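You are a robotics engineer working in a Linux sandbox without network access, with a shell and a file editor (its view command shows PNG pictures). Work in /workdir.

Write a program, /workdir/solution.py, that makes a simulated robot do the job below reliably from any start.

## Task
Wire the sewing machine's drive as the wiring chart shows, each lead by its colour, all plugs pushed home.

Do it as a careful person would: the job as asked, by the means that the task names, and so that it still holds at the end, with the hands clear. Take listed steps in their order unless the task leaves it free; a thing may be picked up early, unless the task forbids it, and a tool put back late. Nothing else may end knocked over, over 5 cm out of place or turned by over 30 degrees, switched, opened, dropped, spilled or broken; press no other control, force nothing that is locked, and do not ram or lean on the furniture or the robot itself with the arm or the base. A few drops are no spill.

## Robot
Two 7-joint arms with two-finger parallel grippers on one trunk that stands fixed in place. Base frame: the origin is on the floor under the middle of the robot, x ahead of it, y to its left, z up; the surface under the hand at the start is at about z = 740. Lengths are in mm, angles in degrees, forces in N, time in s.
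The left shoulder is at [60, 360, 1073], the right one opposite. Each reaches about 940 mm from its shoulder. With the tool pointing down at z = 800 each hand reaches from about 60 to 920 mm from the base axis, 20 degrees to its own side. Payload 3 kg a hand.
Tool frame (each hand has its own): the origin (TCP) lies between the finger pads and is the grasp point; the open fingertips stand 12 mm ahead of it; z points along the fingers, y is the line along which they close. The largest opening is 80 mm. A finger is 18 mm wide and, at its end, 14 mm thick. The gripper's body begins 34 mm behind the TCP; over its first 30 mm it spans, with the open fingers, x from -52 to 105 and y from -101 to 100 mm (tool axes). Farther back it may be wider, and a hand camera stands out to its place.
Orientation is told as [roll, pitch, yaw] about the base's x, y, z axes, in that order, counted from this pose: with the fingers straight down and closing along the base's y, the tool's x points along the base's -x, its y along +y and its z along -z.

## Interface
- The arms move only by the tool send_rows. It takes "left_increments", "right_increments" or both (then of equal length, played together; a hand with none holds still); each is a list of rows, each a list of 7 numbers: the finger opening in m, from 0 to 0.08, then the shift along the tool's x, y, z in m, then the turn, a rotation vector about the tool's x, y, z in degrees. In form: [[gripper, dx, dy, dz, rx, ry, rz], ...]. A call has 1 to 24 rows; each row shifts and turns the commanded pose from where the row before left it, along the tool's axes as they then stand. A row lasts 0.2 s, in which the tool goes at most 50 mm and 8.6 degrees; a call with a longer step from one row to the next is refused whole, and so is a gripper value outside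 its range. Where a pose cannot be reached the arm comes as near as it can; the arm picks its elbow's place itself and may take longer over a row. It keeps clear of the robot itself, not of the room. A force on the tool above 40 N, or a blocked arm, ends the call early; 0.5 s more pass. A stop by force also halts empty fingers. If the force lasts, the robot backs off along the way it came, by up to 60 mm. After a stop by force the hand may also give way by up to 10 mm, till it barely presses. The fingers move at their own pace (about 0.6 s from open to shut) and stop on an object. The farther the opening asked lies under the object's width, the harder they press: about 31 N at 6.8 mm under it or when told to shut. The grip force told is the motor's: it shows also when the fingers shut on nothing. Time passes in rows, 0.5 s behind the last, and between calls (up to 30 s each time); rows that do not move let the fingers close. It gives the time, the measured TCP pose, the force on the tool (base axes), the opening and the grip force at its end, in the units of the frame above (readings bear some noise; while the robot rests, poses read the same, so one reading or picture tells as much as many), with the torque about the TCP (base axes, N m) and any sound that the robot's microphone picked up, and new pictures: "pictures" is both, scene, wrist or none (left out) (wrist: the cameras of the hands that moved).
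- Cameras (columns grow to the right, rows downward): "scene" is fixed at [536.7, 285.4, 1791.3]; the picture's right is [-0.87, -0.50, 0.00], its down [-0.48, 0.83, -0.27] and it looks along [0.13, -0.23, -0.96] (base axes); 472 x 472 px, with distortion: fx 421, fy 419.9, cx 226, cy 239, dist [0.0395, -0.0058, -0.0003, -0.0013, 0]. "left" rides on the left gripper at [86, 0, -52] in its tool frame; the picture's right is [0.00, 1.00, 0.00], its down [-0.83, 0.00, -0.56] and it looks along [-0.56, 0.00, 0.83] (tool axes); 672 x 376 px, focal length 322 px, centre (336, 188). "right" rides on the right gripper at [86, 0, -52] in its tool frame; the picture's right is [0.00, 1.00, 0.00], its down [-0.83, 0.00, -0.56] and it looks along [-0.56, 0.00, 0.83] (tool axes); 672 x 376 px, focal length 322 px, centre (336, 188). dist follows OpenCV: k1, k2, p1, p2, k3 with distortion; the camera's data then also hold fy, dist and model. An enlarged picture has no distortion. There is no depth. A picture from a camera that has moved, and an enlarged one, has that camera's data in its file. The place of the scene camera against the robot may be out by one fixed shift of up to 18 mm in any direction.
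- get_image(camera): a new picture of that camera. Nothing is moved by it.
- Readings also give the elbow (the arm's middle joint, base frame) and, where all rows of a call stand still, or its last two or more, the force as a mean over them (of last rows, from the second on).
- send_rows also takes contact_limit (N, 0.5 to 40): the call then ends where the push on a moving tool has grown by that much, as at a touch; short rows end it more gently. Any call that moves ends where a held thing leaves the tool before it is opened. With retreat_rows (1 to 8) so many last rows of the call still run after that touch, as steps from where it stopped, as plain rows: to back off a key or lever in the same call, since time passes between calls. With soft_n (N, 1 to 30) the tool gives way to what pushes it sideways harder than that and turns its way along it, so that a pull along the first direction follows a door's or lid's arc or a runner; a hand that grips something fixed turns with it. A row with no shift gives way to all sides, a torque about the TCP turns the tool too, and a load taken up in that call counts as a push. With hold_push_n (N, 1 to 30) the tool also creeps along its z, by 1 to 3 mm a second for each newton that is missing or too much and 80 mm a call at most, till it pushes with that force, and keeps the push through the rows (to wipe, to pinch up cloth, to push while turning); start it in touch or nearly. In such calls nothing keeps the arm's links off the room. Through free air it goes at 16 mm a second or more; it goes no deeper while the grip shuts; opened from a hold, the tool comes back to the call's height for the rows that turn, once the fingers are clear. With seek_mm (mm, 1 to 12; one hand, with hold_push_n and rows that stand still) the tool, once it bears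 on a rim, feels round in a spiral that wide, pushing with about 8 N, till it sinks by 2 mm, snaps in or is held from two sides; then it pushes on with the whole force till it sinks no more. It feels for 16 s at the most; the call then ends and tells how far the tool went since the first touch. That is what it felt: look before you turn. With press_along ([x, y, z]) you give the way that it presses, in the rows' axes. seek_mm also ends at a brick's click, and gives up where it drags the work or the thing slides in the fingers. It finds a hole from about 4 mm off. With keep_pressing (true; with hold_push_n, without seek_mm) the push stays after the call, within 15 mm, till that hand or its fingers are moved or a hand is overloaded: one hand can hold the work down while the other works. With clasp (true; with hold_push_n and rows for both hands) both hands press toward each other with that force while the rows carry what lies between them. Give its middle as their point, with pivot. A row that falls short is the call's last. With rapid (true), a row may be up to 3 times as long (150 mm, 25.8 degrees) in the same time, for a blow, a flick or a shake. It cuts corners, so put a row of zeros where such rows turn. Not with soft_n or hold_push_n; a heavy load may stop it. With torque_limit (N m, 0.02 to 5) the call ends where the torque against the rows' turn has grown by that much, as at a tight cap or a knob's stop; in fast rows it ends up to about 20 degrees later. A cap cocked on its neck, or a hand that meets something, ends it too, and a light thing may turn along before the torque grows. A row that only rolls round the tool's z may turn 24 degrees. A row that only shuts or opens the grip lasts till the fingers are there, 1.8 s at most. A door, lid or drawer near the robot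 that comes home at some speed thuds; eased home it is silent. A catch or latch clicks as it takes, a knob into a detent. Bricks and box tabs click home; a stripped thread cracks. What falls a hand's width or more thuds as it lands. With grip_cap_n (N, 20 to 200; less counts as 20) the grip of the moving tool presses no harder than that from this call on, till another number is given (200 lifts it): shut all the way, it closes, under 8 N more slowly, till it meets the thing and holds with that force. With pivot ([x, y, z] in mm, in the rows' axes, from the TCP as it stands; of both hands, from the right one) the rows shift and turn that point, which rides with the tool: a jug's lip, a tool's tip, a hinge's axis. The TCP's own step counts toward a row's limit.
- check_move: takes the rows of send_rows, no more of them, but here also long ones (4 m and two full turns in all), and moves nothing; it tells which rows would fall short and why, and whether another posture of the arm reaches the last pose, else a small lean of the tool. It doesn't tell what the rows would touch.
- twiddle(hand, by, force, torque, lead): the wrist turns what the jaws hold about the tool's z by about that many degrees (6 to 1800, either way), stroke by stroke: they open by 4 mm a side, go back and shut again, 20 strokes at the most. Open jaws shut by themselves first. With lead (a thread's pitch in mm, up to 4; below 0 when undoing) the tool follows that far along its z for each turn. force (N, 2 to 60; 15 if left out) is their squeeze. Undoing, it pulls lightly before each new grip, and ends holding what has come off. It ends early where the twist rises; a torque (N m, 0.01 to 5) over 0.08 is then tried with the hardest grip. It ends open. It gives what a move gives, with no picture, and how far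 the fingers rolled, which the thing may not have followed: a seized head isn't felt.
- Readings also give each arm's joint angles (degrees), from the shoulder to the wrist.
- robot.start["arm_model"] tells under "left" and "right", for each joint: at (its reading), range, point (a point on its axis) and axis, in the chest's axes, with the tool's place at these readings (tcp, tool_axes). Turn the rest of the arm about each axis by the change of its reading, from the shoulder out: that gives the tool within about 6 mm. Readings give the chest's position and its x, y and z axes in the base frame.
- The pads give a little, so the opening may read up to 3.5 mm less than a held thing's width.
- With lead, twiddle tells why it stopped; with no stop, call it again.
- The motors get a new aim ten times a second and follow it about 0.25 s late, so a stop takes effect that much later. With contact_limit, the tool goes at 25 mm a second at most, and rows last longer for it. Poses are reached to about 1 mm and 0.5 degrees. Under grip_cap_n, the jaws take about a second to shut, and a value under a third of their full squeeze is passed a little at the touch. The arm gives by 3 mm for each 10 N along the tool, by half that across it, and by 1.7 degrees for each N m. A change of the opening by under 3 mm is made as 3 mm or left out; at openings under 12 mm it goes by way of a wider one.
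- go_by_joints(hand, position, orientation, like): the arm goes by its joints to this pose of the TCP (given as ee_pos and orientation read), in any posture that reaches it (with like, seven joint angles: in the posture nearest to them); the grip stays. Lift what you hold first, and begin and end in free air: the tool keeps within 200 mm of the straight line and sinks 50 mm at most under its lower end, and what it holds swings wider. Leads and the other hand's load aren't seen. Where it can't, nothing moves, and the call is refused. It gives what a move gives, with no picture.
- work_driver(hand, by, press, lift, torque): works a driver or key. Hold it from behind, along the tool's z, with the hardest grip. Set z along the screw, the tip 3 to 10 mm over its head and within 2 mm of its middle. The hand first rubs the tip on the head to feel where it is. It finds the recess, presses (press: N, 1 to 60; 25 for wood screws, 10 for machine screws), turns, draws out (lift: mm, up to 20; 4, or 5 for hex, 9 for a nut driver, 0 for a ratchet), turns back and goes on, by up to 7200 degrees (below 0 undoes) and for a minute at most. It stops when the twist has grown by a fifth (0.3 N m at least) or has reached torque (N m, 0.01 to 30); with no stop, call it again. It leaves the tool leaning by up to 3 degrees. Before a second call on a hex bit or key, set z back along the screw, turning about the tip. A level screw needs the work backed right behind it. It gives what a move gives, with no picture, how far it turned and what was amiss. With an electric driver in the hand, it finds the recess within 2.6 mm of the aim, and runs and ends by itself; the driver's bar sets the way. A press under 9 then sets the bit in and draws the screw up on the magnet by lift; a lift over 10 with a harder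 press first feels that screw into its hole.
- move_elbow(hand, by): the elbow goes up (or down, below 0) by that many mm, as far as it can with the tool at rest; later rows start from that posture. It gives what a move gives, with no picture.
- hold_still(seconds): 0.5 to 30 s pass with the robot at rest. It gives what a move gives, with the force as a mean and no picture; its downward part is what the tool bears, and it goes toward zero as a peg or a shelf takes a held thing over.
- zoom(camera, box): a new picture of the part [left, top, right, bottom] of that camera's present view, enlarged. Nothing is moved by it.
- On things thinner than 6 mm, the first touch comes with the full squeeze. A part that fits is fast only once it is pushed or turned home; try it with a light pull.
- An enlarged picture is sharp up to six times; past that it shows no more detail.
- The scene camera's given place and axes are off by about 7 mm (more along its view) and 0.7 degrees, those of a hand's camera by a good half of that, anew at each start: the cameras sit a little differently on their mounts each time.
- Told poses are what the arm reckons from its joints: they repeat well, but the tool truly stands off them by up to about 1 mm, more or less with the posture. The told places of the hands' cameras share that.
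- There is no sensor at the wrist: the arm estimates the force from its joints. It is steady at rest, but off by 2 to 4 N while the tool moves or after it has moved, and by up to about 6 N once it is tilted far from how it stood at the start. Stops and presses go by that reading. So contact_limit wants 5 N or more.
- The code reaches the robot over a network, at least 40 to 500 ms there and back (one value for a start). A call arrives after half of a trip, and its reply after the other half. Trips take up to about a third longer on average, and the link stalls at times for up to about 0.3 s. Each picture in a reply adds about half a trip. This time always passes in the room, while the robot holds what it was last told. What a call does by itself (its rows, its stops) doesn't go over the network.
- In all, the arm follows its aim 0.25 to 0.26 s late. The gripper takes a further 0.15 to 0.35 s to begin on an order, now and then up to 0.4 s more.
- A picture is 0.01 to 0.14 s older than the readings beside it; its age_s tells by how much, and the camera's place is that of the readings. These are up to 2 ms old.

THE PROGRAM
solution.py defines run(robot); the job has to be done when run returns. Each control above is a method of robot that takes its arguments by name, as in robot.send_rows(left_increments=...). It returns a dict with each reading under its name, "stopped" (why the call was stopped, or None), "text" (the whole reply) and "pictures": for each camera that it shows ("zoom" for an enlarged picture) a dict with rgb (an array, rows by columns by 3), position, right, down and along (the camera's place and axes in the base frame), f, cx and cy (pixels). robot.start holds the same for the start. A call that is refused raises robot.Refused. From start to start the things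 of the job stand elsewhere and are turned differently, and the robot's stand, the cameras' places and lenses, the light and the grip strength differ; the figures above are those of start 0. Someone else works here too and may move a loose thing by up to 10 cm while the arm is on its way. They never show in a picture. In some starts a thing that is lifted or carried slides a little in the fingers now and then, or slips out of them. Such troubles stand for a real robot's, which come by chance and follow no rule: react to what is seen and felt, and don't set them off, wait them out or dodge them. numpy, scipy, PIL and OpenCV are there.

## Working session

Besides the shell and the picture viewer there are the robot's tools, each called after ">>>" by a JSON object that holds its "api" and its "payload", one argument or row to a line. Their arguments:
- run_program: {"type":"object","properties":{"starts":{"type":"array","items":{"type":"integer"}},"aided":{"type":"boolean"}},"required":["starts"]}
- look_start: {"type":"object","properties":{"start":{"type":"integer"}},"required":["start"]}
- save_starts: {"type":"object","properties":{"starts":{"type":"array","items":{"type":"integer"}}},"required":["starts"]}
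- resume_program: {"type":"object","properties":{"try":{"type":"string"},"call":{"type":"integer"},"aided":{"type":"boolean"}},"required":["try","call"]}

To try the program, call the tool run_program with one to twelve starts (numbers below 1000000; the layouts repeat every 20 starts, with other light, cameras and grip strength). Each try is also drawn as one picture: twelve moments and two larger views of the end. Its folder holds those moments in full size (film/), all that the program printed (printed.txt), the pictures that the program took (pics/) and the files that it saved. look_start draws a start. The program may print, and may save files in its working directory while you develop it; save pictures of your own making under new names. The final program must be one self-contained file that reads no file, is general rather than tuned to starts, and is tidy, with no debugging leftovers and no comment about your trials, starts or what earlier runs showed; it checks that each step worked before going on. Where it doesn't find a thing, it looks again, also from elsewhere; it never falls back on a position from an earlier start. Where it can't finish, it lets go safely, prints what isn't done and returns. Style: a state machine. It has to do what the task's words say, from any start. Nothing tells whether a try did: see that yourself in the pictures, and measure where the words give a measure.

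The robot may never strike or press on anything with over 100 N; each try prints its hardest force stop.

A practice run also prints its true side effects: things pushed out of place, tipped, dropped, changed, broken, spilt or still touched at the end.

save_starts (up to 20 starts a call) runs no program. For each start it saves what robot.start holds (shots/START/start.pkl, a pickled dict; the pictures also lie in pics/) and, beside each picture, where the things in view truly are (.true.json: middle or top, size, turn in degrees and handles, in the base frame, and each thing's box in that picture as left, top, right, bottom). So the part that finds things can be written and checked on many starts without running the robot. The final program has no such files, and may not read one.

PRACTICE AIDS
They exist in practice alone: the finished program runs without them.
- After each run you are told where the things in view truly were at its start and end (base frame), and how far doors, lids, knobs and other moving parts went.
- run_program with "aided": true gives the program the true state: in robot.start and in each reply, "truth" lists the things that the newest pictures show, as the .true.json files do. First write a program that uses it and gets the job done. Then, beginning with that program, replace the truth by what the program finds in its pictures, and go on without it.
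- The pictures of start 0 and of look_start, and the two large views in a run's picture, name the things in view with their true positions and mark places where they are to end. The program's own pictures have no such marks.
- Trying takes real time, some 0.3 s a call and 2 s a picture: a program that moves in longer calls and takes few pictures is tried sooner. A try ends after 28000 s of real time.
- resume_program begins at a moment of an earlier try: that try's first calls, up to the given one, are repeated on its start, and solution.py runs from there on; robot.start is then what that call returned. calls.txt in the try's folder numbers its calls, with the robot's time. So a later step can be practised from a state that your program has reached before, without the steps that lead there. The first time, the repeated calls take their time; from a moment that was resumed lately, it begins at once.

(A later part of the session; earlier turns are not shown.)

View /workdir/v/m.png

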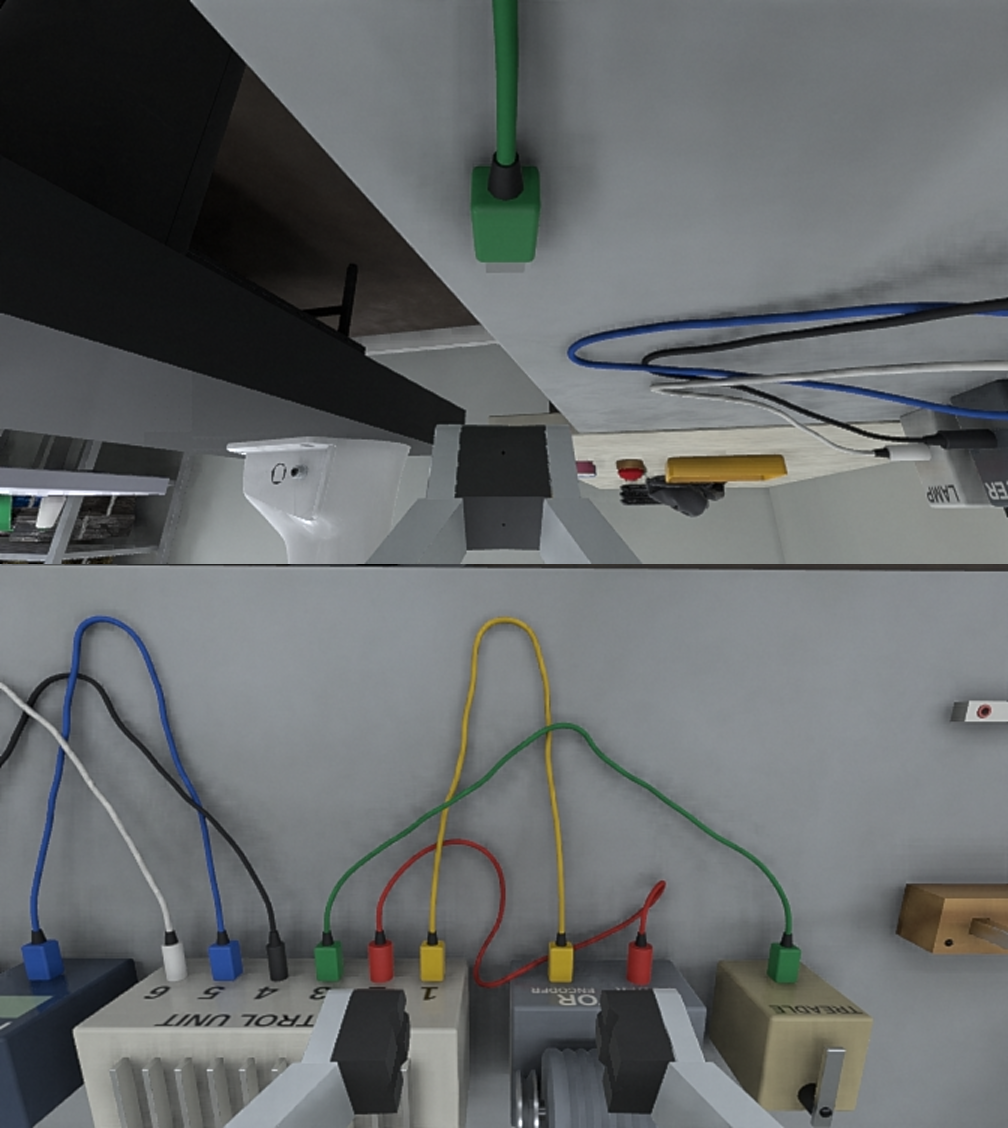

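```bash
cd /workdir && cat src/p1_arm.py src/p3_sockets.py src/p4_plugs.py | head -430
```

```text
def ramp(value, low, high):
    """0 at low and 1 at high, straight in between and level beyond."""
    return np.clip((value - low) / (high - low), 0, 1)


# ---- The arms ----

def turn(axis, angle):
    """Rotation matrices about one axis, for an array of angles in radians."""
    return Rot.from_rotvec(np.multiply.outer(np.atleast_1d(angle), axis)).as_matrix()


def angle_about(axis, a, b):
    """The turn about the axis that brings a round to b."""
    return np.arctan2(np.cross(a, b) @ axis, np.sum(a * b, -1) - (a @ axis) * (b @ axis))


def two_turns(w1, w2, a, b, sign):
    """Angles (t1, t2) with turn(w1, t1) @ turn(w2, t2) @ a = b, for axes at right angles."""
    c1, c2 = b @ w1, a @ w2
    with np.errstate(invalid='ignore'):
        c3 = sign * np.sqrt(np.sum(a * a, -1) - c1 ** 2 - c2 ** 2)
    mid = c1[:, None] * w1 + c2[:, None] * w2 + c3[:, None] * np.cross(w1, w2)
    return angle_about(w1, mid, b), angle_about(w2, a, mid)


class Arm:
    """Kinematics of one arm, from the model that the robot tells."""

    def __init__(self, start, hand):
        model, chest = start['arm_model'][hand], np.array(start['chest position'])
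        self.at, self.range = np.array(model['at']), np.array(model['range'])
        self.point, self.tcp = np.array(model['point']) + chest, np.array(model['tcp']) + chest
        self.axis = np.array(model['axis'])
        self.axis /= np.linalg.norm(self.axis, axis=1)[:, None]
        self.tool = Rot.from_matrix(np.array(model['tool_axes']).T).as_matrix()

    def forward(self, q):
        """For postures q (n, 7): the TCPs, the tool axes and a point on every joint."""
        q = np.radians(np.atleast_2d(q) - self.at)
        R, t, joints = np.tile(np.eye(3), (len(q), 1, 1)), np.zeros((len(q), 3)), []
        for point, axis, angle in zip(self.point, self.axis, q.T):
            joints.append(R @ point + t)
            R = R @ turn(axis, angle)
            t = joints[-1] - R @ point
        return R @ self.tcp + t, R @ self.tool, np.stack(joints, 1)

    def postures(self, p, R):
        """A dense sample of the postures within the joint ranges that reach the pose."""
        w, shoulder, elbow, wrist = self.axis, self.point[0], self.point[3], self.point[4]
        t7 = np.radians(np.arange(*self.range[6], 2.0) - self.at[6])
        R7 = R @ self.tool.T
        R6 = R7 @ turn(w[6], -t7)
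        reach = p + R7 @ (self.point[6] - self.tcp) + R6 @ (wrist - self.point[6]) - shoulder
        upper, fore = (v - w[3] * (v @ w[3]) for v in (shoulder - elbow, wrist - elbow))
        cos = (upper @ upper + fore @ fore - np.sum(reach ** 2, 1)) / (2 * np.linalg.norm(upper) * np.linalg.norm(fore))
        ok = np.abs(cos) < 1
        t7, R6, reach = t7[ok], R6[ok], reach[ok]
        if not ok.any():
            return np.zeros((0, 7))
        bend = angle_about(w[3], fore, upper)
        t4 = bend - np.sign(bend) * np.arccos(cos[ok])
        back = turn(w[3], -t4) @ (shoulder - elbow) + elbow - wrist
        found = []
        for wrist_side in (1, -1):
            t5, t6 = np.nan_to_num(two_turns(w[4], w[5], -np.einsum('nji,nj->ni', R6, reach), back, wrist_side), nan=9.0)
            R3 = R6 @ (turn(w[3], t4) @ turn(w[4], t5) @ turn(w[5], t6)).transpose(0, 2, 1)
            for shoulder_side in (1, -1):
                t1, t2 = np.nan_to_num(two_turns(w[0], w[1], np.tile(w[2], (len(R3), 1)), R3 @ w[2], shoulder_side))
                t3 = angle_about(w[2], w[1], (turn(w[0], t1) @ turn(w[1], t2)).transpose(0, 2, 1) @ R3 @ w[1])
                found.append(np.degrees([t1, t2, t3, t4, t5, t6, t7]).T[t5 != 9.0] + self.at)
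        middle = self.range.mean(1)
        q = (np.vstack(found) - middle + 180) % 360 - 180 + middle
        return q[np.all((q > self.range[:, 0]) & (q < self.range[:, 1]), 1)]


# ---- Finding the sockets ----

def beside(image, outlines, gap, count=1):
    """The image's values just inside and just outside a batch of outlines that run clockwise in the picture."""
    along = np.diff(outlines, axis=1)[:, :, None]
    inward = along[..., ::-1] * [-1, 1] / (np.linalg.norm(along, axis=-1, keepdims=True) + 1e-9)
    on = outlines[:, :-1, None] + along * ((np.arange(count) + 0.5) / count)[:, None]
    return [sample(image, (on + side * gap * inward).reshape(len(outlines), -1, 2)) for side in (1, -1)]


def climb(score, start, steps, rounds=5):
    """The parameters near start with the highest score, by ever finer grids; score takes a batch."""
    best, steps = np.array(start, float), np.array(steps, float)
    around = grid(*[range(-2, 3)] * len(best))
    for _ in range(rounds):
        scores = score(best + around * steps)
        best = best + around[np.argmax(scores)] * steps
        steps *= 0.5
    return best, scores.max()


def log_picture(view, blur=0.7):
    """A picture's logarithm, in which contrasts don't depend on the light."""
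    return np.log(cv2.GaussianBlur(view.rgb.astype(np.float32), (0, 0), blur) + 12)


# The outline of a dark finger pad at the full opening, in the axes of a camera that sits as it should.
PAD = np.array([[51, 55.1, 97.4], [51, 40.0, 87.0], [51, 38.8, 84.9], [51, 30.4, 98.7], [40, 30.3, 97.9],
                [40, 33.6, 100.3], [40, 34.6, 98.9], [40, 37.0, 102.9], [40, 41.3, 104.7], [40, 45.8, 101.8]])


def camera_shift(view):
    """How far the camera sits off its told place, in its own axes, from where it sees the open fingers."""
    grey = log_picture(view).mean(2)

    def score(shifts, gap):
        pads = [view.place + (pad - shifts[:, None]) @ view.axes.T for pad in (PAD * [-1, 1, 1], PAD[::-1])]
        sides = [beside(grey, view.project(pad), gap, 5) for pad in pads]
        return np.mean([np.clip(np.nan_to_num(outer - inner), -0.2, 0.8) for inner, outer in sides], (0, 2))

    shifts = grid(np.arange(-10, 10.1, 1), np.arange(-10, 10.1, 1), np.arange(-16, 16.1, 2))
    return climb(lambda batch: score(batch, 1.0), shifts[np.argmax(score(shifts, 3.0))], [0.5, 0.5, 1.0])


def ring(width, height, square):
    """A closed outline across the x axis: a rectangle or an ellipse."""
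    angles = np.radians(np.arange(0, 361, 45))
    across = np.stack([np.cos(angles), np.sin(angles)], 1)
    across = np.round(across) if square else across * 1.05
    return np.column_stack([np.zeros(len(angles)), across * [width / 2, height / 2]])


HOLES = {'flat': ring(13, 9.5, True), 'thick': ring(10.6, 10.6, False), 'thin': ring(6.6, 6.6, False)}
CONTROL_PITCH = 39.0


def hole_score(view, grey, kind, centres):
    """How much darker it is inside a socket's outline than on its rim or outside, all the way round."""
    outlines = view.project(centres[:, None] + HOLES[kind])
    inner, outer = beside(grey, outlines, 1.6, 2)
    rim = beside(grey, outlines, 0.0, 2)[0]
    contrast = np.clip(np.nan_to_num(np.maximum(rim, outer) - inner), -0.5, 1.2)
    return contrast.mean(1) - contrast.std(1)


def find_control_unit(view):
    """The middle of the control unit's six sockets, and how well they match."""
    grey, steps = log_picture(view).mean(2), 30
    ys = np.arange(-450, 450, CONTROL_PITCH / steps)
    best = (None, -np.inf)
    for x in np.arange(view.place[0] + 120, view.place[0] + 560, 2.0):
        line = np.column_stack([np.full(len(ys), x), ys, np.full(len(ys), TABLE + SOCKET_HEIGHT)])
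        scores = {kind: hole_score(view, grey, kind, line) for kind in HOLES}
        match = np.mean([np.roll(scores[SOCKET_KINDS[str(index + 1)]], index * steps) for index in range(6)], 0)
        if match.max() > best[1]:
            best = (line[np.argmax(match)] - 2.5 * CONTROL_PITCH * Y, match.max())
    return best


def sight_holes(view, face):
    """The sockets that a picture shows on the plane of the units' faces: (y, kind, pixel) for each."""
    grey, kinds = log_picture(view).mean(2), list(HOLES)
    reach = 0.93 * np.linalg.norm([face - view.place[0], view.place[2] - TABLE - SOCKET_HEIGHT])
    centres = grid([face], view.place[1] + np.arange(-reach, reach, 0.7),
                   TABLE + SOCKET_HEIGHT + np.arange(-6, 6.1, 0.75))
    scores = np.array([hole_score(view, grey, kind, centres) for kind in kinds])
    found = []
    while scores.max() > 0.18:
        index, place = np.unravel_index(np.argmax(scores), scores.shape)
        kind, near = kinds[index], centres[place]
        off, _ = climb(lambda batch: hole_score(view, grey, kind, near + batch @ [Y, Z]), [0, 0], [0.3, 0.3], 3)
        if abs(near[1] - view.place[1]) < reach - 8:
            found.append((near[1] + off[0], kind, view.project(near + off @ [Y, Z])))
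        scores[:, np.abs(centres[:, 1] - near[1]) < 20] = 0
    return found


def name_sockets(sightings, middle, side):
    """Rough y of the sockets by name: the control unit's by number, the others by their order and shape."""
    ys = {str(number): middle[1] + (3.5 - number) * CONTROL_PITCH for number in range(1, 7)}
    reached = 3 * CONTROL_PITCH
    for name in UNIT_SOCKETS[side]:
        beyond = [side * (y - middle[1]) for y, kind, _ in sightings if kind == SOCKET_KINDS[name]]
        beyond = [distance for distance in beyond if reached + 30 < distance < reached + 135]
        if not beyond:
            raise Trouble(f'the socket {name} is not seen')
        reached = np.median([distance for distance in beyond if distance < min(beyond) + 15])
        ys[name] = middle[1] + side * reached
    return ys


def locate_sockets(wide, close, shift, middle, side):
    """The sockets' places by name and the camera's mount, fitted together to a wide and some close pictures."""
    mount = np.r_[shift, 0, 0, 0]
    views = [wide] + close
    sightings = [sight_holes(view.remounted(mount), middle[0]) for view in views]
    ys = name_sockets(sum(sightings[1:], []), middle, side)
    seen = [(view, index, pixel) for view, holes in zip(views, sightings) for y, _, pixel in holes
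            for index, rough in enumerate(ys.values()) if abs(y - rough) < 12]
    pads = PAD.mean(0) * [0, 1, 1]
    start = np.r_[mount, middle[0], middle[2], list(ys.values())]

    def misfit(x):
        pads_seen = x[:3] + Rot.from_rotvec(x[3:6], degrees=True).apply(pads - shift)
        errors = [(pads_seen - pads) * 2, x[3:6], (x - start)[8:] / 100]
        for view, index, pixel in seen:
            socket, true = np.array([x[6], x[8 + index], x[7]]), view.remounted(x[:6])
            errors.append((true.project(socket) - pixel) * ((socket - true.place) @ true.axes[:, 2]) / true.focal)
        return np.concatenate(errors)

    fit = least_squares(misfit, start, loss='soft_l1', f_scale=0.4)
    if len(seen) < 12 or np.percentile(np.abs(fit.fun), 90) > 1.0:
        raise Trouble('the pictures of the sockets disagree')
    return {name: np.array([fit.x[6], y, fit.x[7]]) for name, y in zip(ys, fit.x[8:])}, fit.x[:6]


# ---- Finding the plugs ----

# A plug's own axes: the origin in the middle of its body, x toward its metal tip, z up.
BODY_SIZES = {'flat': (17.0, 14.0), 'thick': (18.0, 18.0), 'thin': (13.0, 13.0)}
FLAT_THICKNESS = BODY_SIZES['flat'][1]
TIP_LENGTHS = {'flat': 12.0, 'thick': 12.0, 'thin': 9.0}
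BODY_END = 14.0
SLEEVE_END = -25.0
CORD_HEIGHT = TABLE + 6
CORD_LENGTH = 490.0
HUES = {'red': (1.0, -0.5, -0.5), 'yellow': (0.7, 0.4, -1.0), 'green': (-0.7, 0.8, -0.1), 'blue': (-0.8, -0.15, 1.0)}


@dataclass
class Plug:
    """A plug as it lies on the table, or as it stands out of a socket.

    match tells how well it fits the picture. One with no match is a stand-in at the place where a cord goes out of
    sight; unseen is then the length of cord that is left from there to the real plug.
    """
    colour: str
    x: float
    y: float
    yaw: float
    match: float = 0.0
    seated: bool = False
    unseen: float = 0.0

    @property
    def kind(self):
        return CHART[self.colour][0]

    @property
    def width(self):
        return BODY_SIZES[self.kind][0]

    @property
    def pose(self):
        return np.array([self.x, self.y, self.yaw])

    @property
    def middle(self):
        return np.array([self.x, self.y, TABLE + (SOCKET_HEIGHT if self.seated else BODY_SIZES[self.kind][1] / 2)])

    def body(self, inset=0.0):
        """Points round both ends of the body, in the plug's axes."""
        width, height = BODY_SIZES[self.kind]
        end = ring(width - 2 * inset, height - 2 * inset, self.kind == 'flat')
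        return np.vstack([end + (BODY_END - inset) * X, end - (BODY_END - inset) * X])

    def placed(self, points, poses=None):
        """Points of the plug's axes in the base frame, for its own pose or for a batch of (x, y, yaw)."""
        if poses is None:
            return self.placed(points, self.pose[None])[0]
        origins = np.column_stack([poses[:, :2], np.full(len(poses), self.middle[2])])
        return origins[:, None] + points @ turn(Z, np.radians(poses[:, 2])).transpose(0, 2, 1)

    def distance(self, points):
        """How far points lie outside the plug, seen from above."""
        offset = points[..., :2] - self.middle[:2]
        along, aside = offset @ heading(self.yaw)[:2], np.abs(offset @ heading(self.yaw + 90)[:2])
        half = self.width / 2 - (0 if self.kind == 'flat' else 0.7)
        parts = (-BODY_END, BODY_END, half), (0, BODY_END + TIP_LENGTHS[self.kind], half - 3), (SLEEVE_END, 0, 3.5)
        gaps = [np.maximum(np.maximum(back - along, along - front), aside - side) for back, front, side in parts]
        return np.min(gaps, 0).astype(np.float32)

    def contour(self, view):
        """The points of the body that make its outline in a picture, clockwise and closed."""
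        points = self.body()
        hull = cv2.convexHull(view.project(self.placed(points)).astype(np.float32), returnPoints=False)[:, 0]
        return points[np.r_[hull, hull[0]]]


def table_grid(low, high, step, height):
    """Evenly spaced points at one height over a rectangle of the table."""
    xs, ys = np.meshgrid(np.arange(low[0], high[0], step), np.arange(low[1], high[1], step), indexing='ij')
    return np.dstack([xs, ys, np.full_like(xs, height)])


def colour_maps(view, area):
    """For each lead's colour, how much every pixel has of it, judged against the bare table round it."""
    picture = log_picture(view, 0.6)
    bare = view.sample(picture, table_grid(*area, 3.0, TABLE)).reshape(-1, 3)
    picture -= np.nanmedian(bare, 0)
    light = picture.mean(2)
    tint = picture - light[..., None]
    strength = np.linalg.norm(tint, axis=2)
    maps = {'all': picture}
    for colour, hue in HUES.items():
        hue = np.array(hue, np.float32) - np.mean(hue, dtype=np.float32)
        agreement = tint @ hue / np.linalg.norm(hue) / (strength + 1e-6)
        maps[colour] = ramp(agreement, 0.80, 0.90) * ramp(strength, 0.12, 0.36)
    grey = 1 - ramp(strength, 0.14, 0.28)
    small = cv2.resize(light, None, fx=0.2, fy=0.2, interpolation=cv2.INTER_AREA)
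    around = np.maximum(cv2.resize(percentile_filter(small, 72, 21), light.shape[::-1]), -0.25)
    maps['black'] = grey * ramp(around - light, 0.35, 0.70)
    maps['white'] = grey * ramp(light - around, 0.02, 0.18)
    return maps


def along_contour(view, image, plug, poses, gap):
    """An image's values inside and outside a plug's outline for a batch of poses, and each sample's share of it."""
    outlines = view.project(plug.placed(plug.contour(view), poses))
    shares = np.repeat(np.linalg.norm(np.diff(outlines[0], axis=0), axis=1), 4)
    return *beside(image, outlines, gap, 4), shares / shares.sum()


def plug_score(view, maps, plug, poses):
    """How well poses of a plug fit a picture: a body of its colour, and a black sleeve and a cord behind it."""
    def at(name, points):
        return np.nan_to_num(view.sample(maps[name], plug.placed(np.array(points, float), poses))).mean(1)

    own, half = plug.colour, plug.width / 2
    scale = view.focal / np.linalg.norm(plug.middle - view.place)
    inner, outer, shares = along_contour(view, maps[own], plug, poses, 2.0 * scale)
    if own == 'white':
        inner = np.fmax(inner, along_contour(view, maps[own], plug, poses, 4.5 * scale)[0])
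    edge = np.nan_to_num(inner - outer) @ shares
    filled = at(own, grid([-8, -4, 0, 5, 10], [-half / 2, 0, half / 2], [3]))
    sleeve = at('black', [[-21, 0, 0], [-22.5, 0, 0], [-19, 0, 1]])
    cord = np.max([at(own, [[-29, aside, -2], [-32, aside * 1.3, -2]]) for aside in (-2, 0, 2)], 0)
    cord -= at(own, grid([-28, -31], [-8, 8], [0]))
    tip = 1 - at(own if own != 'white' else 'black', grid([21, 24, 27], [0], [1]))
    return edge * (0.15 + 0.35 * filled + 0.25 * sleeve + 0.15 * cord + 0.1 * tip)


def edge_score(view, picture, plug, poses):
    """How sharply the picture changes across a plug's outline."""
    inner, outer, shares = along_contour(view, picture, plug, poses, 0.9)
    return np.tanh(np.linalg.norm(np.nan_to_num(inner - outer), axis=-1) / 0.5) @ shares


def fit_plug(view, maps, plug, steps=(1.5, 1.5, 5.0)):
    """The pose near a guess at which a plug fits best, first by its colours, then by its edges too."""
    def score(poses):
        return plug_score(view, maps, plug, poses) + sharp * edge_score(view, maps['all'], plug, poses)

    pose = plug.pose
    for sharp in (0, 1):
        pose, _ = climb(score, pose, np.array(steps) / (1 + 2 * sharp), 3)
        plug = Plug(plug.colour, pose[0], pose[1], wrap(pose[2]))
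    return replace(plug, match=plug_score(view, maps, plug, pose[None])[0])


def find_plugs(view, maps, area, colour):
    """The plugs of one colour that lie on an area of the table, the clearest first."""
    points = table_grid(*area, 1.0, TABLE + 8)
    disc = cv2.getStructuringElement(cv2.MORPH_ELLIPSE, (13, 13)).astype(np.float32)
    solid = cv2.filter2D(np.nan_to_num(view.sample(maps[colour], points)), -1, disc / disc.sum())
    solid += cv2.GaussianBlur(solid, (0, 0), 6) - 1.5 * cv2.blur(solid, (71, 71))
    found = []
    for _ in range(8):
        row, column = np.unravel_index(np.argmax(solid), solid.shape)
        if solid[row, column] < 0.5:
            break
        cv2.circle(solid, (column, row), 14, 0, -1)
        x, y, _ = points[row, column]
        tries = []
        for yaw in range(-180, 180, 20):
            poses = grid(x + np.arange(-6, 7, 2), y + np.arange(-6, 7, 2), [yaw - 5, yaw + 5])
            scores = plug_score(view, maps, Plug(colour, x, y, yaw), poses)
            tries.append(Plug(colour, *poses[np.argmax(scores)], scores.max()))
        found.append(fit_plug(view, maps, max(tries, key=lambda plug: plug.match)))
    plugs = []
    for plug in sorted(found, key=lambda plug: -plug.match):
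        if plug.match > 0.25 and all(np.linalg.norm(plug.middle - other.middle) > 13 for other in plugs):
            plugs.append(plug)
    return plugs


def moved(poses, ahead, aside=0.0):
    """Poses (x, y, yaw) shifted along and across their own headings."""
    x, y, yaw = poses.T
    cos, sin = np.cos(np.radians(yaw)), np.sin(np.radians(yaw))
    return np.column_stack([x + ahead * cos - aside * sin, y + ahead * sin + aside * cos, yaw])


def trace_cord(view, colour_map, area, plug, steps):
    """Poses 8 mm apart along a plug's cord, as far as it is seen on the table, each heading toward the plug."""
    ray = plug.placed(SLEEVE_END * X[None])[0] - view.place
    poses = [np.r_[(view.place + ray * (CORD_HEIGHT - view.place[2]) / ray[2])[:2], plug.yaw]]
    bends = np.arange(-40, 41, 5)
    while len(poses) < steps:
        tries = poses[-1] + np.outer(bends, Z)
        behind = np.stack([moved(tries, -back) for back in range(2, 17)], 1) * [1, 1, 0] + CORD_HEIGHT * Z
        seen = np.nan_to_num(view.sample(colour_map, behind)) * np.all(behind[..., :2] > area[0], 2)
        scores = seen.mean(1) - np.abs(bends) / 300
        if scores.max() < 0.2:
            break
        poses.append(moved(tries[[np.argmax(scores)]], -8.0)[0])
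    return np.array(poses)


def plug_at_end(view, maps, colour, cord):
    """The plug at the end of a traced cord, or a stand-in for it if none is seen there."""
    for plug in find_plugs(view, maps, cord[-1, :2] + [[-70], [70]], colour):
        if np.linalg.norm(cord[-8:, :2] - plug.placed(SLEEVE_END * X[None])[:, :2], axis=1).min() < 20:
            return plug
    return Plug(colour, *moved(cord[-1:] + 180 * Z, -SLEEVE_END)[0], unseen=max(0, CORD_LENGTH - 8 * len(cord)))


def fit_seated(view, maps, colour, socket):
    """The plug that best fits a picture as standing straight out of a socket, home or not."""
    plug = Plug(colour, socket[0] - BODY_END, socket[1], 0.0, seated=True)
    poses = plug.pose + grid(np.arange(-12, 4.1, 0.5), np.arange(-2, 2.1), [-6, 0, 6])
    matches = plug_score(view, maps, plug, poses)
    best = np.argmax(matches + edge_score(view, maps['all'], plug, poses))
    return Plug(colour, *poses[best], matches[best], True)
```

```bash
cd /workdir && cat src/p5_plan.py; cmp solution.py v/solution_053.py && echo same
```

```text
# ---- Planning grasps ----

# A plug goes into its socket with the fingers leaning so far, and holding it so far behind its middle.
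LEAN, HOLD_BACK = 30.0, 9.0
LEANS = (10.0, 22.0, LEAN)
# How far a plug may be taken from the socket that holds the other end of its lead.
CORD_REACH = 400.0
# At this distance from the units the hand has room to take a plug however it lies.
FAR_ENOUGH = 105.0
# Nearer than this, a plug gets out of reach once others are seated over it.
TOO_NEAR = 80.0


def grasp_height(lean):
    """The TCP's height at which the fingertips just clear the table."""
    return TABLE + 0.5 + 12 * np.cos(np.radians(lean)) + 9 * np.sin(np.radians(lean))


@dataclass
class Grasp:
    """A way to take a plug. A hold from 'behind' suits its socket; one on its 'body' or 'cord' serves to move it.

    The fingers come down askew to the plug by skew. If a neighbour or a cord lies at their place, they come down
    run_in short of it, or beyond it if that is below 0, and push the thing away as they run along the plug.
    """
    plug: Plug
    hold: str
    x: float
    y: float
    yaw: float
    lean: float
    opening: float
    skew: float
    run_in: float
    cost: float

    def pose(self, back=0.0):
        """The TCP and the tool's axes at the grasp, or some way behind it."""
        point = np.array([self.x, self.y, grasp_height(self.lean)]) - back * heading(self.yaw)
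        return point, tool_axes(self.yaw, self.lean)


def slack_loop(first, second):
    """Points along the loop in which a lead comes to lie between two sockets."""
    share = np.linspace(-1, 1, 60)[:, None]
    depth = 240 - np.linalg.norm(second - first) ** 2 / 1100
    return (first + second) / 2 + share * (second - first) / 2 - (40 + depth * (1 - share ** 2)) * X


class Bench:
    """The table in front of the row of units, and the plugs that stand out of their sockets."""

    def __init__(self, middle):
        self.face, self.middle = middle[0], middle[1]
        self.area = np.array([[self.face - 288, self.middle - 428], [self.face - 8, self.middle + 445]])
        self.seated = {}
        self.failed = []

    def obstacles(self):
        """Boxes round the table, the units, the wall, the things to the left and the seated plugs."""
        return [TABLE_BOX,
                (np.array([self.face, -1e4, 0]), np.array([1e4, 1e4, TABLE + 180])),
                (np.array([self.face + 190, -1e4, 0]), np.array([1e4, 1e4, 1e4])),
                (np.array([self.face - 300, self.middle + 475, 0]), np.array([1e4, 1e4, TABLE + 240])),
                *[(socket - [45, 9, 100], socket + [0, 9, 8]) for socket in self.seated.values()]]

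    def room(self, poses, lean, opening):
        """How far the hand stays from the obstacles when it is down at poses (x, y, yaw)."""
        axes = Rot.from_euler('yz', np.column_stack([-lean, poses[:, 2]]), degrees=True).as_matrix() @ FINGERS_DOWN
        outlines = hand_outline(0) + opening[:, None, None] * (hand_outline(1) - hand_outline(0))
        points = np.column_stack([poses[:, :2], grasp_height(lean)])[:, None] + outlines @ axes.transpose(0, 2, 1)
        return clearance(points.astype(np.float32), self.obstacles()[1:]).min(1)


class Clutter:
    """What lies round one plug, as maps of the table with one cell for a millimetre."""

    def __init__(self, bench, view, maps, plugs, plug):
        self.bench, self.plug, self.corner = bench, plug, plug.middle[:2] - 300
        self.neighbours = [other for other in plugs if other is not plug]
        self.reserved = []
        self.cells = table_grid(self.corner, self.corner + 600, 1.0, CORD_HEIGHT)
        self.own, self.others = self.distances([plug]), self.distances(self.neighbours)
        seen = {colour: np.nan_to_num(view.sample(maps[colour], self.cells)) for colour in CHART}
        self.cord = trace_cord(view, maps[plug.colour], bench.area, plug, 36)
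        drawn = np.ones(self.own.shape, np.uint8)
        cv2.polylines(drawn, [np.round(self.cord[:, 1::-1] - self.corner[::-1]).astype(np.int32)], False, 0)
        self.off_cord = cv2.distanceTransform(drawn, cv2.DIST_L2, 3) - 2.5
        seen[plug.colour] *= self.off_cord > 2
        for each in plugs:
            outline = np.zeros(view.rgb.shape[:2], np.float32)
            cv2.fillPoly(outline, [np.round(view.project(each.placed(each.contour(view)))).astype(np.int32)], 1)
            outline = np.nan_to_num(view.sample(cv2.dilate(outline, np.ones((7, 7))), self.cells))
            for colour in {each.colour, 'black', 'white'}:
                seen[colour] *= (1 - outline) * (each.distance(self.cells) > 3)
        self.cords = ramp(np.max(list(seen.values()), 0), 0.5, 0.9).astype(np.float32)

    def distances(self, plugs):
        """A map of the distance from some plugs."""
        return np.min([np.full(self.cells.shape[:2], 100, np.float32)] + [plug.distance(self.cells) for plug in plugs], 0)

    def under(self, chart, poses, ahead, aside):
        """A map's values at points given ahead of and aside from poses (x, y, yaw); each has one row for a pose."""
        cos, sin = np.cos(np.radians(poses[:, 2:3])), np.sin(np.radians(poses[:, 2:3]))
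        cells = np.dstack([poses[:, 1:2] + ahead * sin + aside * cos, poses[:, 0:1] + ahead * cos - aside * sin])
        return np.nan_to_num(sample(chart, cells - self.corner[::-1]))

    def finger_room(self, chart, poses, opening):
        """The least value of a map of distances under the open fingers."""
        ahead, out, side = grid(np.linspace(-10, 12, 9), [0, 4, 9, 14.5], [-1, 1]).T
        return self.under(chart, poses, ahead, side * (opening[:, None] / 2 + out)).min(1)

    def snag(self, poses, opening):
        """The cost of other cords under the fingers at poses (x, y, yaw), and of those caught between them."""
        ahead, out, side = grid(np.linspace(-6, 8, 6), np.linspace(1, 15, 6), [-1, 1]).T
        below = self.under(self.cords, poses, ahead, side * (opening[:, None] / 2 + out)).mean(1)
        ahead, across = grid(np.linspace(-10, 12, 7), np.linspace(-0.5, 0.5, 21)).T
        between = self.under(self.cords, poses, ahead, opening[:, None] * across).mean(1) * opening * 22
        return 3 * ramp(below, 0.01, 0.15) + 9 * ramp(between, 6, 45)

    def hindrance(self, poses, lean, opening, cost):
        """Adds the cost of bringing the hand down at poses (x, y, yaw); infinite where it would meet a hard thing."""
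        finger_room = self.finger_room(self.others, poses, opening)
        ahead, out, side = grid(np.linspace(-10, 12, 7), np.linspace(0, 0.5, 5), [-1, 1]).T
        between = self.under(self.others, poses, ahead, side * opening[:, None] * out).min(1)
        ahead, aside = grid(np.linspace(-125, -97, 6), np.linspace(-23, 23, 9)).T
        camera_room = np.where(lean > 26, self.under(self.others, poses, ahead, aside).min(1), 100)
        cost = cost + self.snag(poses, opening) + 3 * ramp(finger_room, 4, 0.5) ** 2 + 1.5 * ramp(camera_room, 8, 1)
        cost[(finger_room < 0.7) | (between < 0.5) | (camera_room < 1)] = np.inf
        for grasp in self.bench.failed:
            near = np.hypot(*(poses[:, :2] - grasp.pose(grasp.run_in)[0][:2]).T) < 10
            cost += 4 * (near & (np.abs(wrap(poses[:, 2] - grasp.yaw)) < 20))
        return self.cramped(poses, lean, opening, cost)

    def cramped(self, poses, lean, opening, cost):
        """Adds the cost of coming close to the units or to seated plugs."""
        left = cost < np.inf
        if left.any():
            room = self.bench.room(poses[left], lean[left], opening[left])
            cost[left] += np.where(room > 3, 2 * ramp(room, 10, 3), np.inf)
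        return cost

    def ranked(self, hold, held, options, cost, own):
        """The grasps at held poses with options (ahead, aside, skew, lean, opening, run_in), the best first."""
        ahead, aside, skew, lean, opening, run_in = options.T
        poses = moved(held + np.outer(skew, Z), ahead, aside)
        own_room = self.finger_room(own, poses, opening)
        cost = np.where(own_room > 0.7, cost + 3 * ramp(own_room, 4, 0.5) ** 2 + opening / 60 + np.abs(aside) / 8, np.inf)
        cost = self.hindrance(moved(poses, -run_in), lean, opening, cost)
        runs = run_in != 0
        if runs.any():
            pushed = 3 * ramp(self.finger_room(self.others, poses[runs], opening[runs]), 2, -6)
            swept = self.snag(poses[runs], opening[runs]) * np.where(run_in[runs] > 0, 0.5, 0.2)
            cost[runs] = self.cramped(poses[runs], lean[runs], opening[runs], cost[runs] + pushed + swept)
        table = np.column_stack([poses, lean, opening, skew, run_in, cost])
        return [Grasp(self.plug, hold, *table[index]) for index in np.argsort(cost)[:200] if cost[index] < np.inf]

    def grasps(self, hold):
        """The ways to take the plug with one kind of hold, the best first."""
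        plug = self.plug
        if hold == 'behind':
            leans = [LEAN] if plug.colour == 'blue' else [LEAN, 26]
            snug, wide = plug.width + np.array([6, 8, 12]), plug.width + np.arange(10, 40, 4)
            options = np.vstack([grid([0], np.arange(-3, 3.1, 0.5), [-7.5, 0, 7.5], leans, snug, [0, 22, 34, -24, -46]),
                                 grid([0, 1], np.arange(-8, 9, 2), np.arange(-45, 46, 7.5), leans, wide, [0])])
            farther_back, _, skew, lean, _, run_in = options.T
            cost = farther_back * 0.7 + np.abs(skew) / 18 + (LEAN - lean) / 2 + np.abs(run_in) / 14
            options[:, 0] = (skew / (17 + 15 * farther_back)) ** 2 - HOLD_BACK
            return self.ranked(hold, plug.pose, options, cost, self.own)
        if hold == 'body':
            options = grid([-8, -4, 0], [-4, 0, 4], np.arange(-180, 180, 7.5), LEANS, np.arange(24, 73, 6), [0])
            ahead, _, skew = options.T[:3]
            cost = 2 + (wrap(2 * skew) / 70) ** 2 + np.abs(ahead + 2) / 8 + (np.abs(skew) > 90)
            return self.ranked(hold, plug.pose, options, cost, self.own)
        skews = [skew for skew in range(-180, 180, 15) if abs(wrap(2 * skew)) <= 120]
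        options = grid(range(len(self.cord)), [-3], [0], skews, LEANS, [18, 26, 36, 48], [0])
        along, _, _, skew, lean, opening, _ = options.T
        cost = 7 + along / 4 + (wrap(2 * skew) / 70) ** 2 + 3 * (np.abs(skew) > 90) + lean / 10
        cost += np.abs(opening - 36) / 12
        return self.ranked(hold, self.cord[along.astype(int)], options[:, 1:], cost, np.minimum(self.own, self.off_cord))

    def placings(self, grasp, hands, cost):
        """The grasp moved to those poses of the hand that are well inside the table's area, the best first."""
        low, high = self.bench.area
        inside = np.all((hands[:, :2] > low + [15, 60]) & (hands[:, :2] < high - [0, 100]), 1)
        each = np.ones(len(hands))
        cost = self.hindrance(hands, grasp.lean * each, (self.plug.width + 9) * each, np.where(inside, cost, np.inf))
        return [replace(grasp, x=hands[index, 0], y=hands[index, 1], yaw=hands[index, 2], run_in=0, cost=cost[index])
                for index in np.argsort(cost)[:40] if cost[index] < np.inf]

    def tugs(self, grasp, anchors):
        """Where the hand may draw a held cord to, so that the plug follows onto the open table, the best first."""
        plug, face = self.plug, self.bench.face
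        held, end = grasp.pose()[0][:2], plug.middle[:2]
        hands = grid(face - np.arange(110, 260, 12), grasp.y + np.arange(-240, 241, 20), [grasp.yaw])
        tether, away = np.linalg.norm(held - end), hands[:, :2] - end
        distance = np.linalg.norm(away, axis=1)
        gain = np.maximum(0, distance - tether) - plug.unseen
        drawn = face - end[0] - gain * away[:, 0] / distance
        cost = np.maximum(0, np.abs(drawn - 150) - 70) / 8 + np.linalg.norm(hands[:, :2] - held, axis=1) / 40
        cost += 6 * ramp(gain, 80, 30) - 2 * away @ (held - end) / distance / tether
        cost += 6 * ramp(face - hands[:, 0], 150, 230) * (not anchors)
        for anchor in anchors:
            reach = max(np.linalg.norm(held - anchor[:2]) - 20, CORD_REACH - tether - plug.unseen)
            cost[np.linalg.norm(hands[:, :2] - anchor[:2], axis=1) > reach] = np.inf
        return self.placings(grasp, hands, cost)

    def spots(self, grasp, squared, anchors):
        """Where the hand may lay the held plug down so that it can be taken from behind, the best first.

        If the plug is squared, the fingers have turned it into line as they shut. If it is taken ahead, the other plug
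        of its lead is dragged along, and toward the units.
        """
        plug, bench = self.plug, self.bench
        laid = grid(bench.face - np.arange(90, 230, 9), plug.y + np.arange(-120, 121, 15),
                    plug.yaw + np.arange(-105, 106, 15))
        shift, swing = laid[:, :2] - plug.middle[:2], laid[:, 2] - plug.yaw
        sprung = laid - (laid - plug.pose) * [0.15, 0.15, 0.8]
        ahead, aside = grid(np.linspace(-30, 26, 15), [-8, 0, 8]).T
        taken = np.minimum(self.others, self.distances(self.reserved) - 10)
        plug_room = np.minimum(*(self.under(taken, poses, ahead, aside).min(1) for poses in (laid, sprung)))
        cost = 8 * self.under(self.cords, laid, ahead, aside).mean(1) + 6 * ramp(plug_room, 18, 6)
        along, across = heading(plug.yaw)[:2], heading(plug.yaw + 90)[:2]
        distance = np.hypot(*shift.T)
        cost += distance / 40 + np.abs(shift @ along) / 50 + np.abs(swing) / 30 + 4 * ramp(distance, 25, 12)
        for twin in (other.middle[:2] for other in self.neighbours if other.colour == plug.colour):
            if np.linalg.norm(twin - plug.middle[:2]) < 90:
                cost += 6 * ((laid[:, :2] - twin) @ across * ((plug.middle[:2] - twin) @ across) < 0)
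            if bench.face - twin[0] < FAR_ENOUGH:
                cost += np.maximum(0, shift @ along - 15) / 10
        held_yaw = plug.yaw + squared * wrap(2 * grasp.skew) / 2
        offset = grasp.pose()[0] - plug.middle
        hands = moved(laid, offset @ heading(held_yaw), offset @ heading(held_yaw + 90)) + (grasp.yaw - held_yaw) * Z
        for anchor in anchors:
            cost[np.hypot(*(laid[:, :2] - anchor[:2]).T) > CORD_REACH] = np.inf
        cost[plug_room < 3] = np.inf
        lean, opening = np.full(len(laid), LEAN), np.full(len(laid), plug.width + 10)
        retaken = np.min([self.hindrance(moved(sprung + skew * Z, -HOLD_BACK), lean, opening, cost + abs(skew) / 40)
                          for skew in (-35, 0, 35)], 0)
        return self.placings(grasp, hands, np.minimum(retaken, cost + 2) if self.reserved else retaken)


same
```

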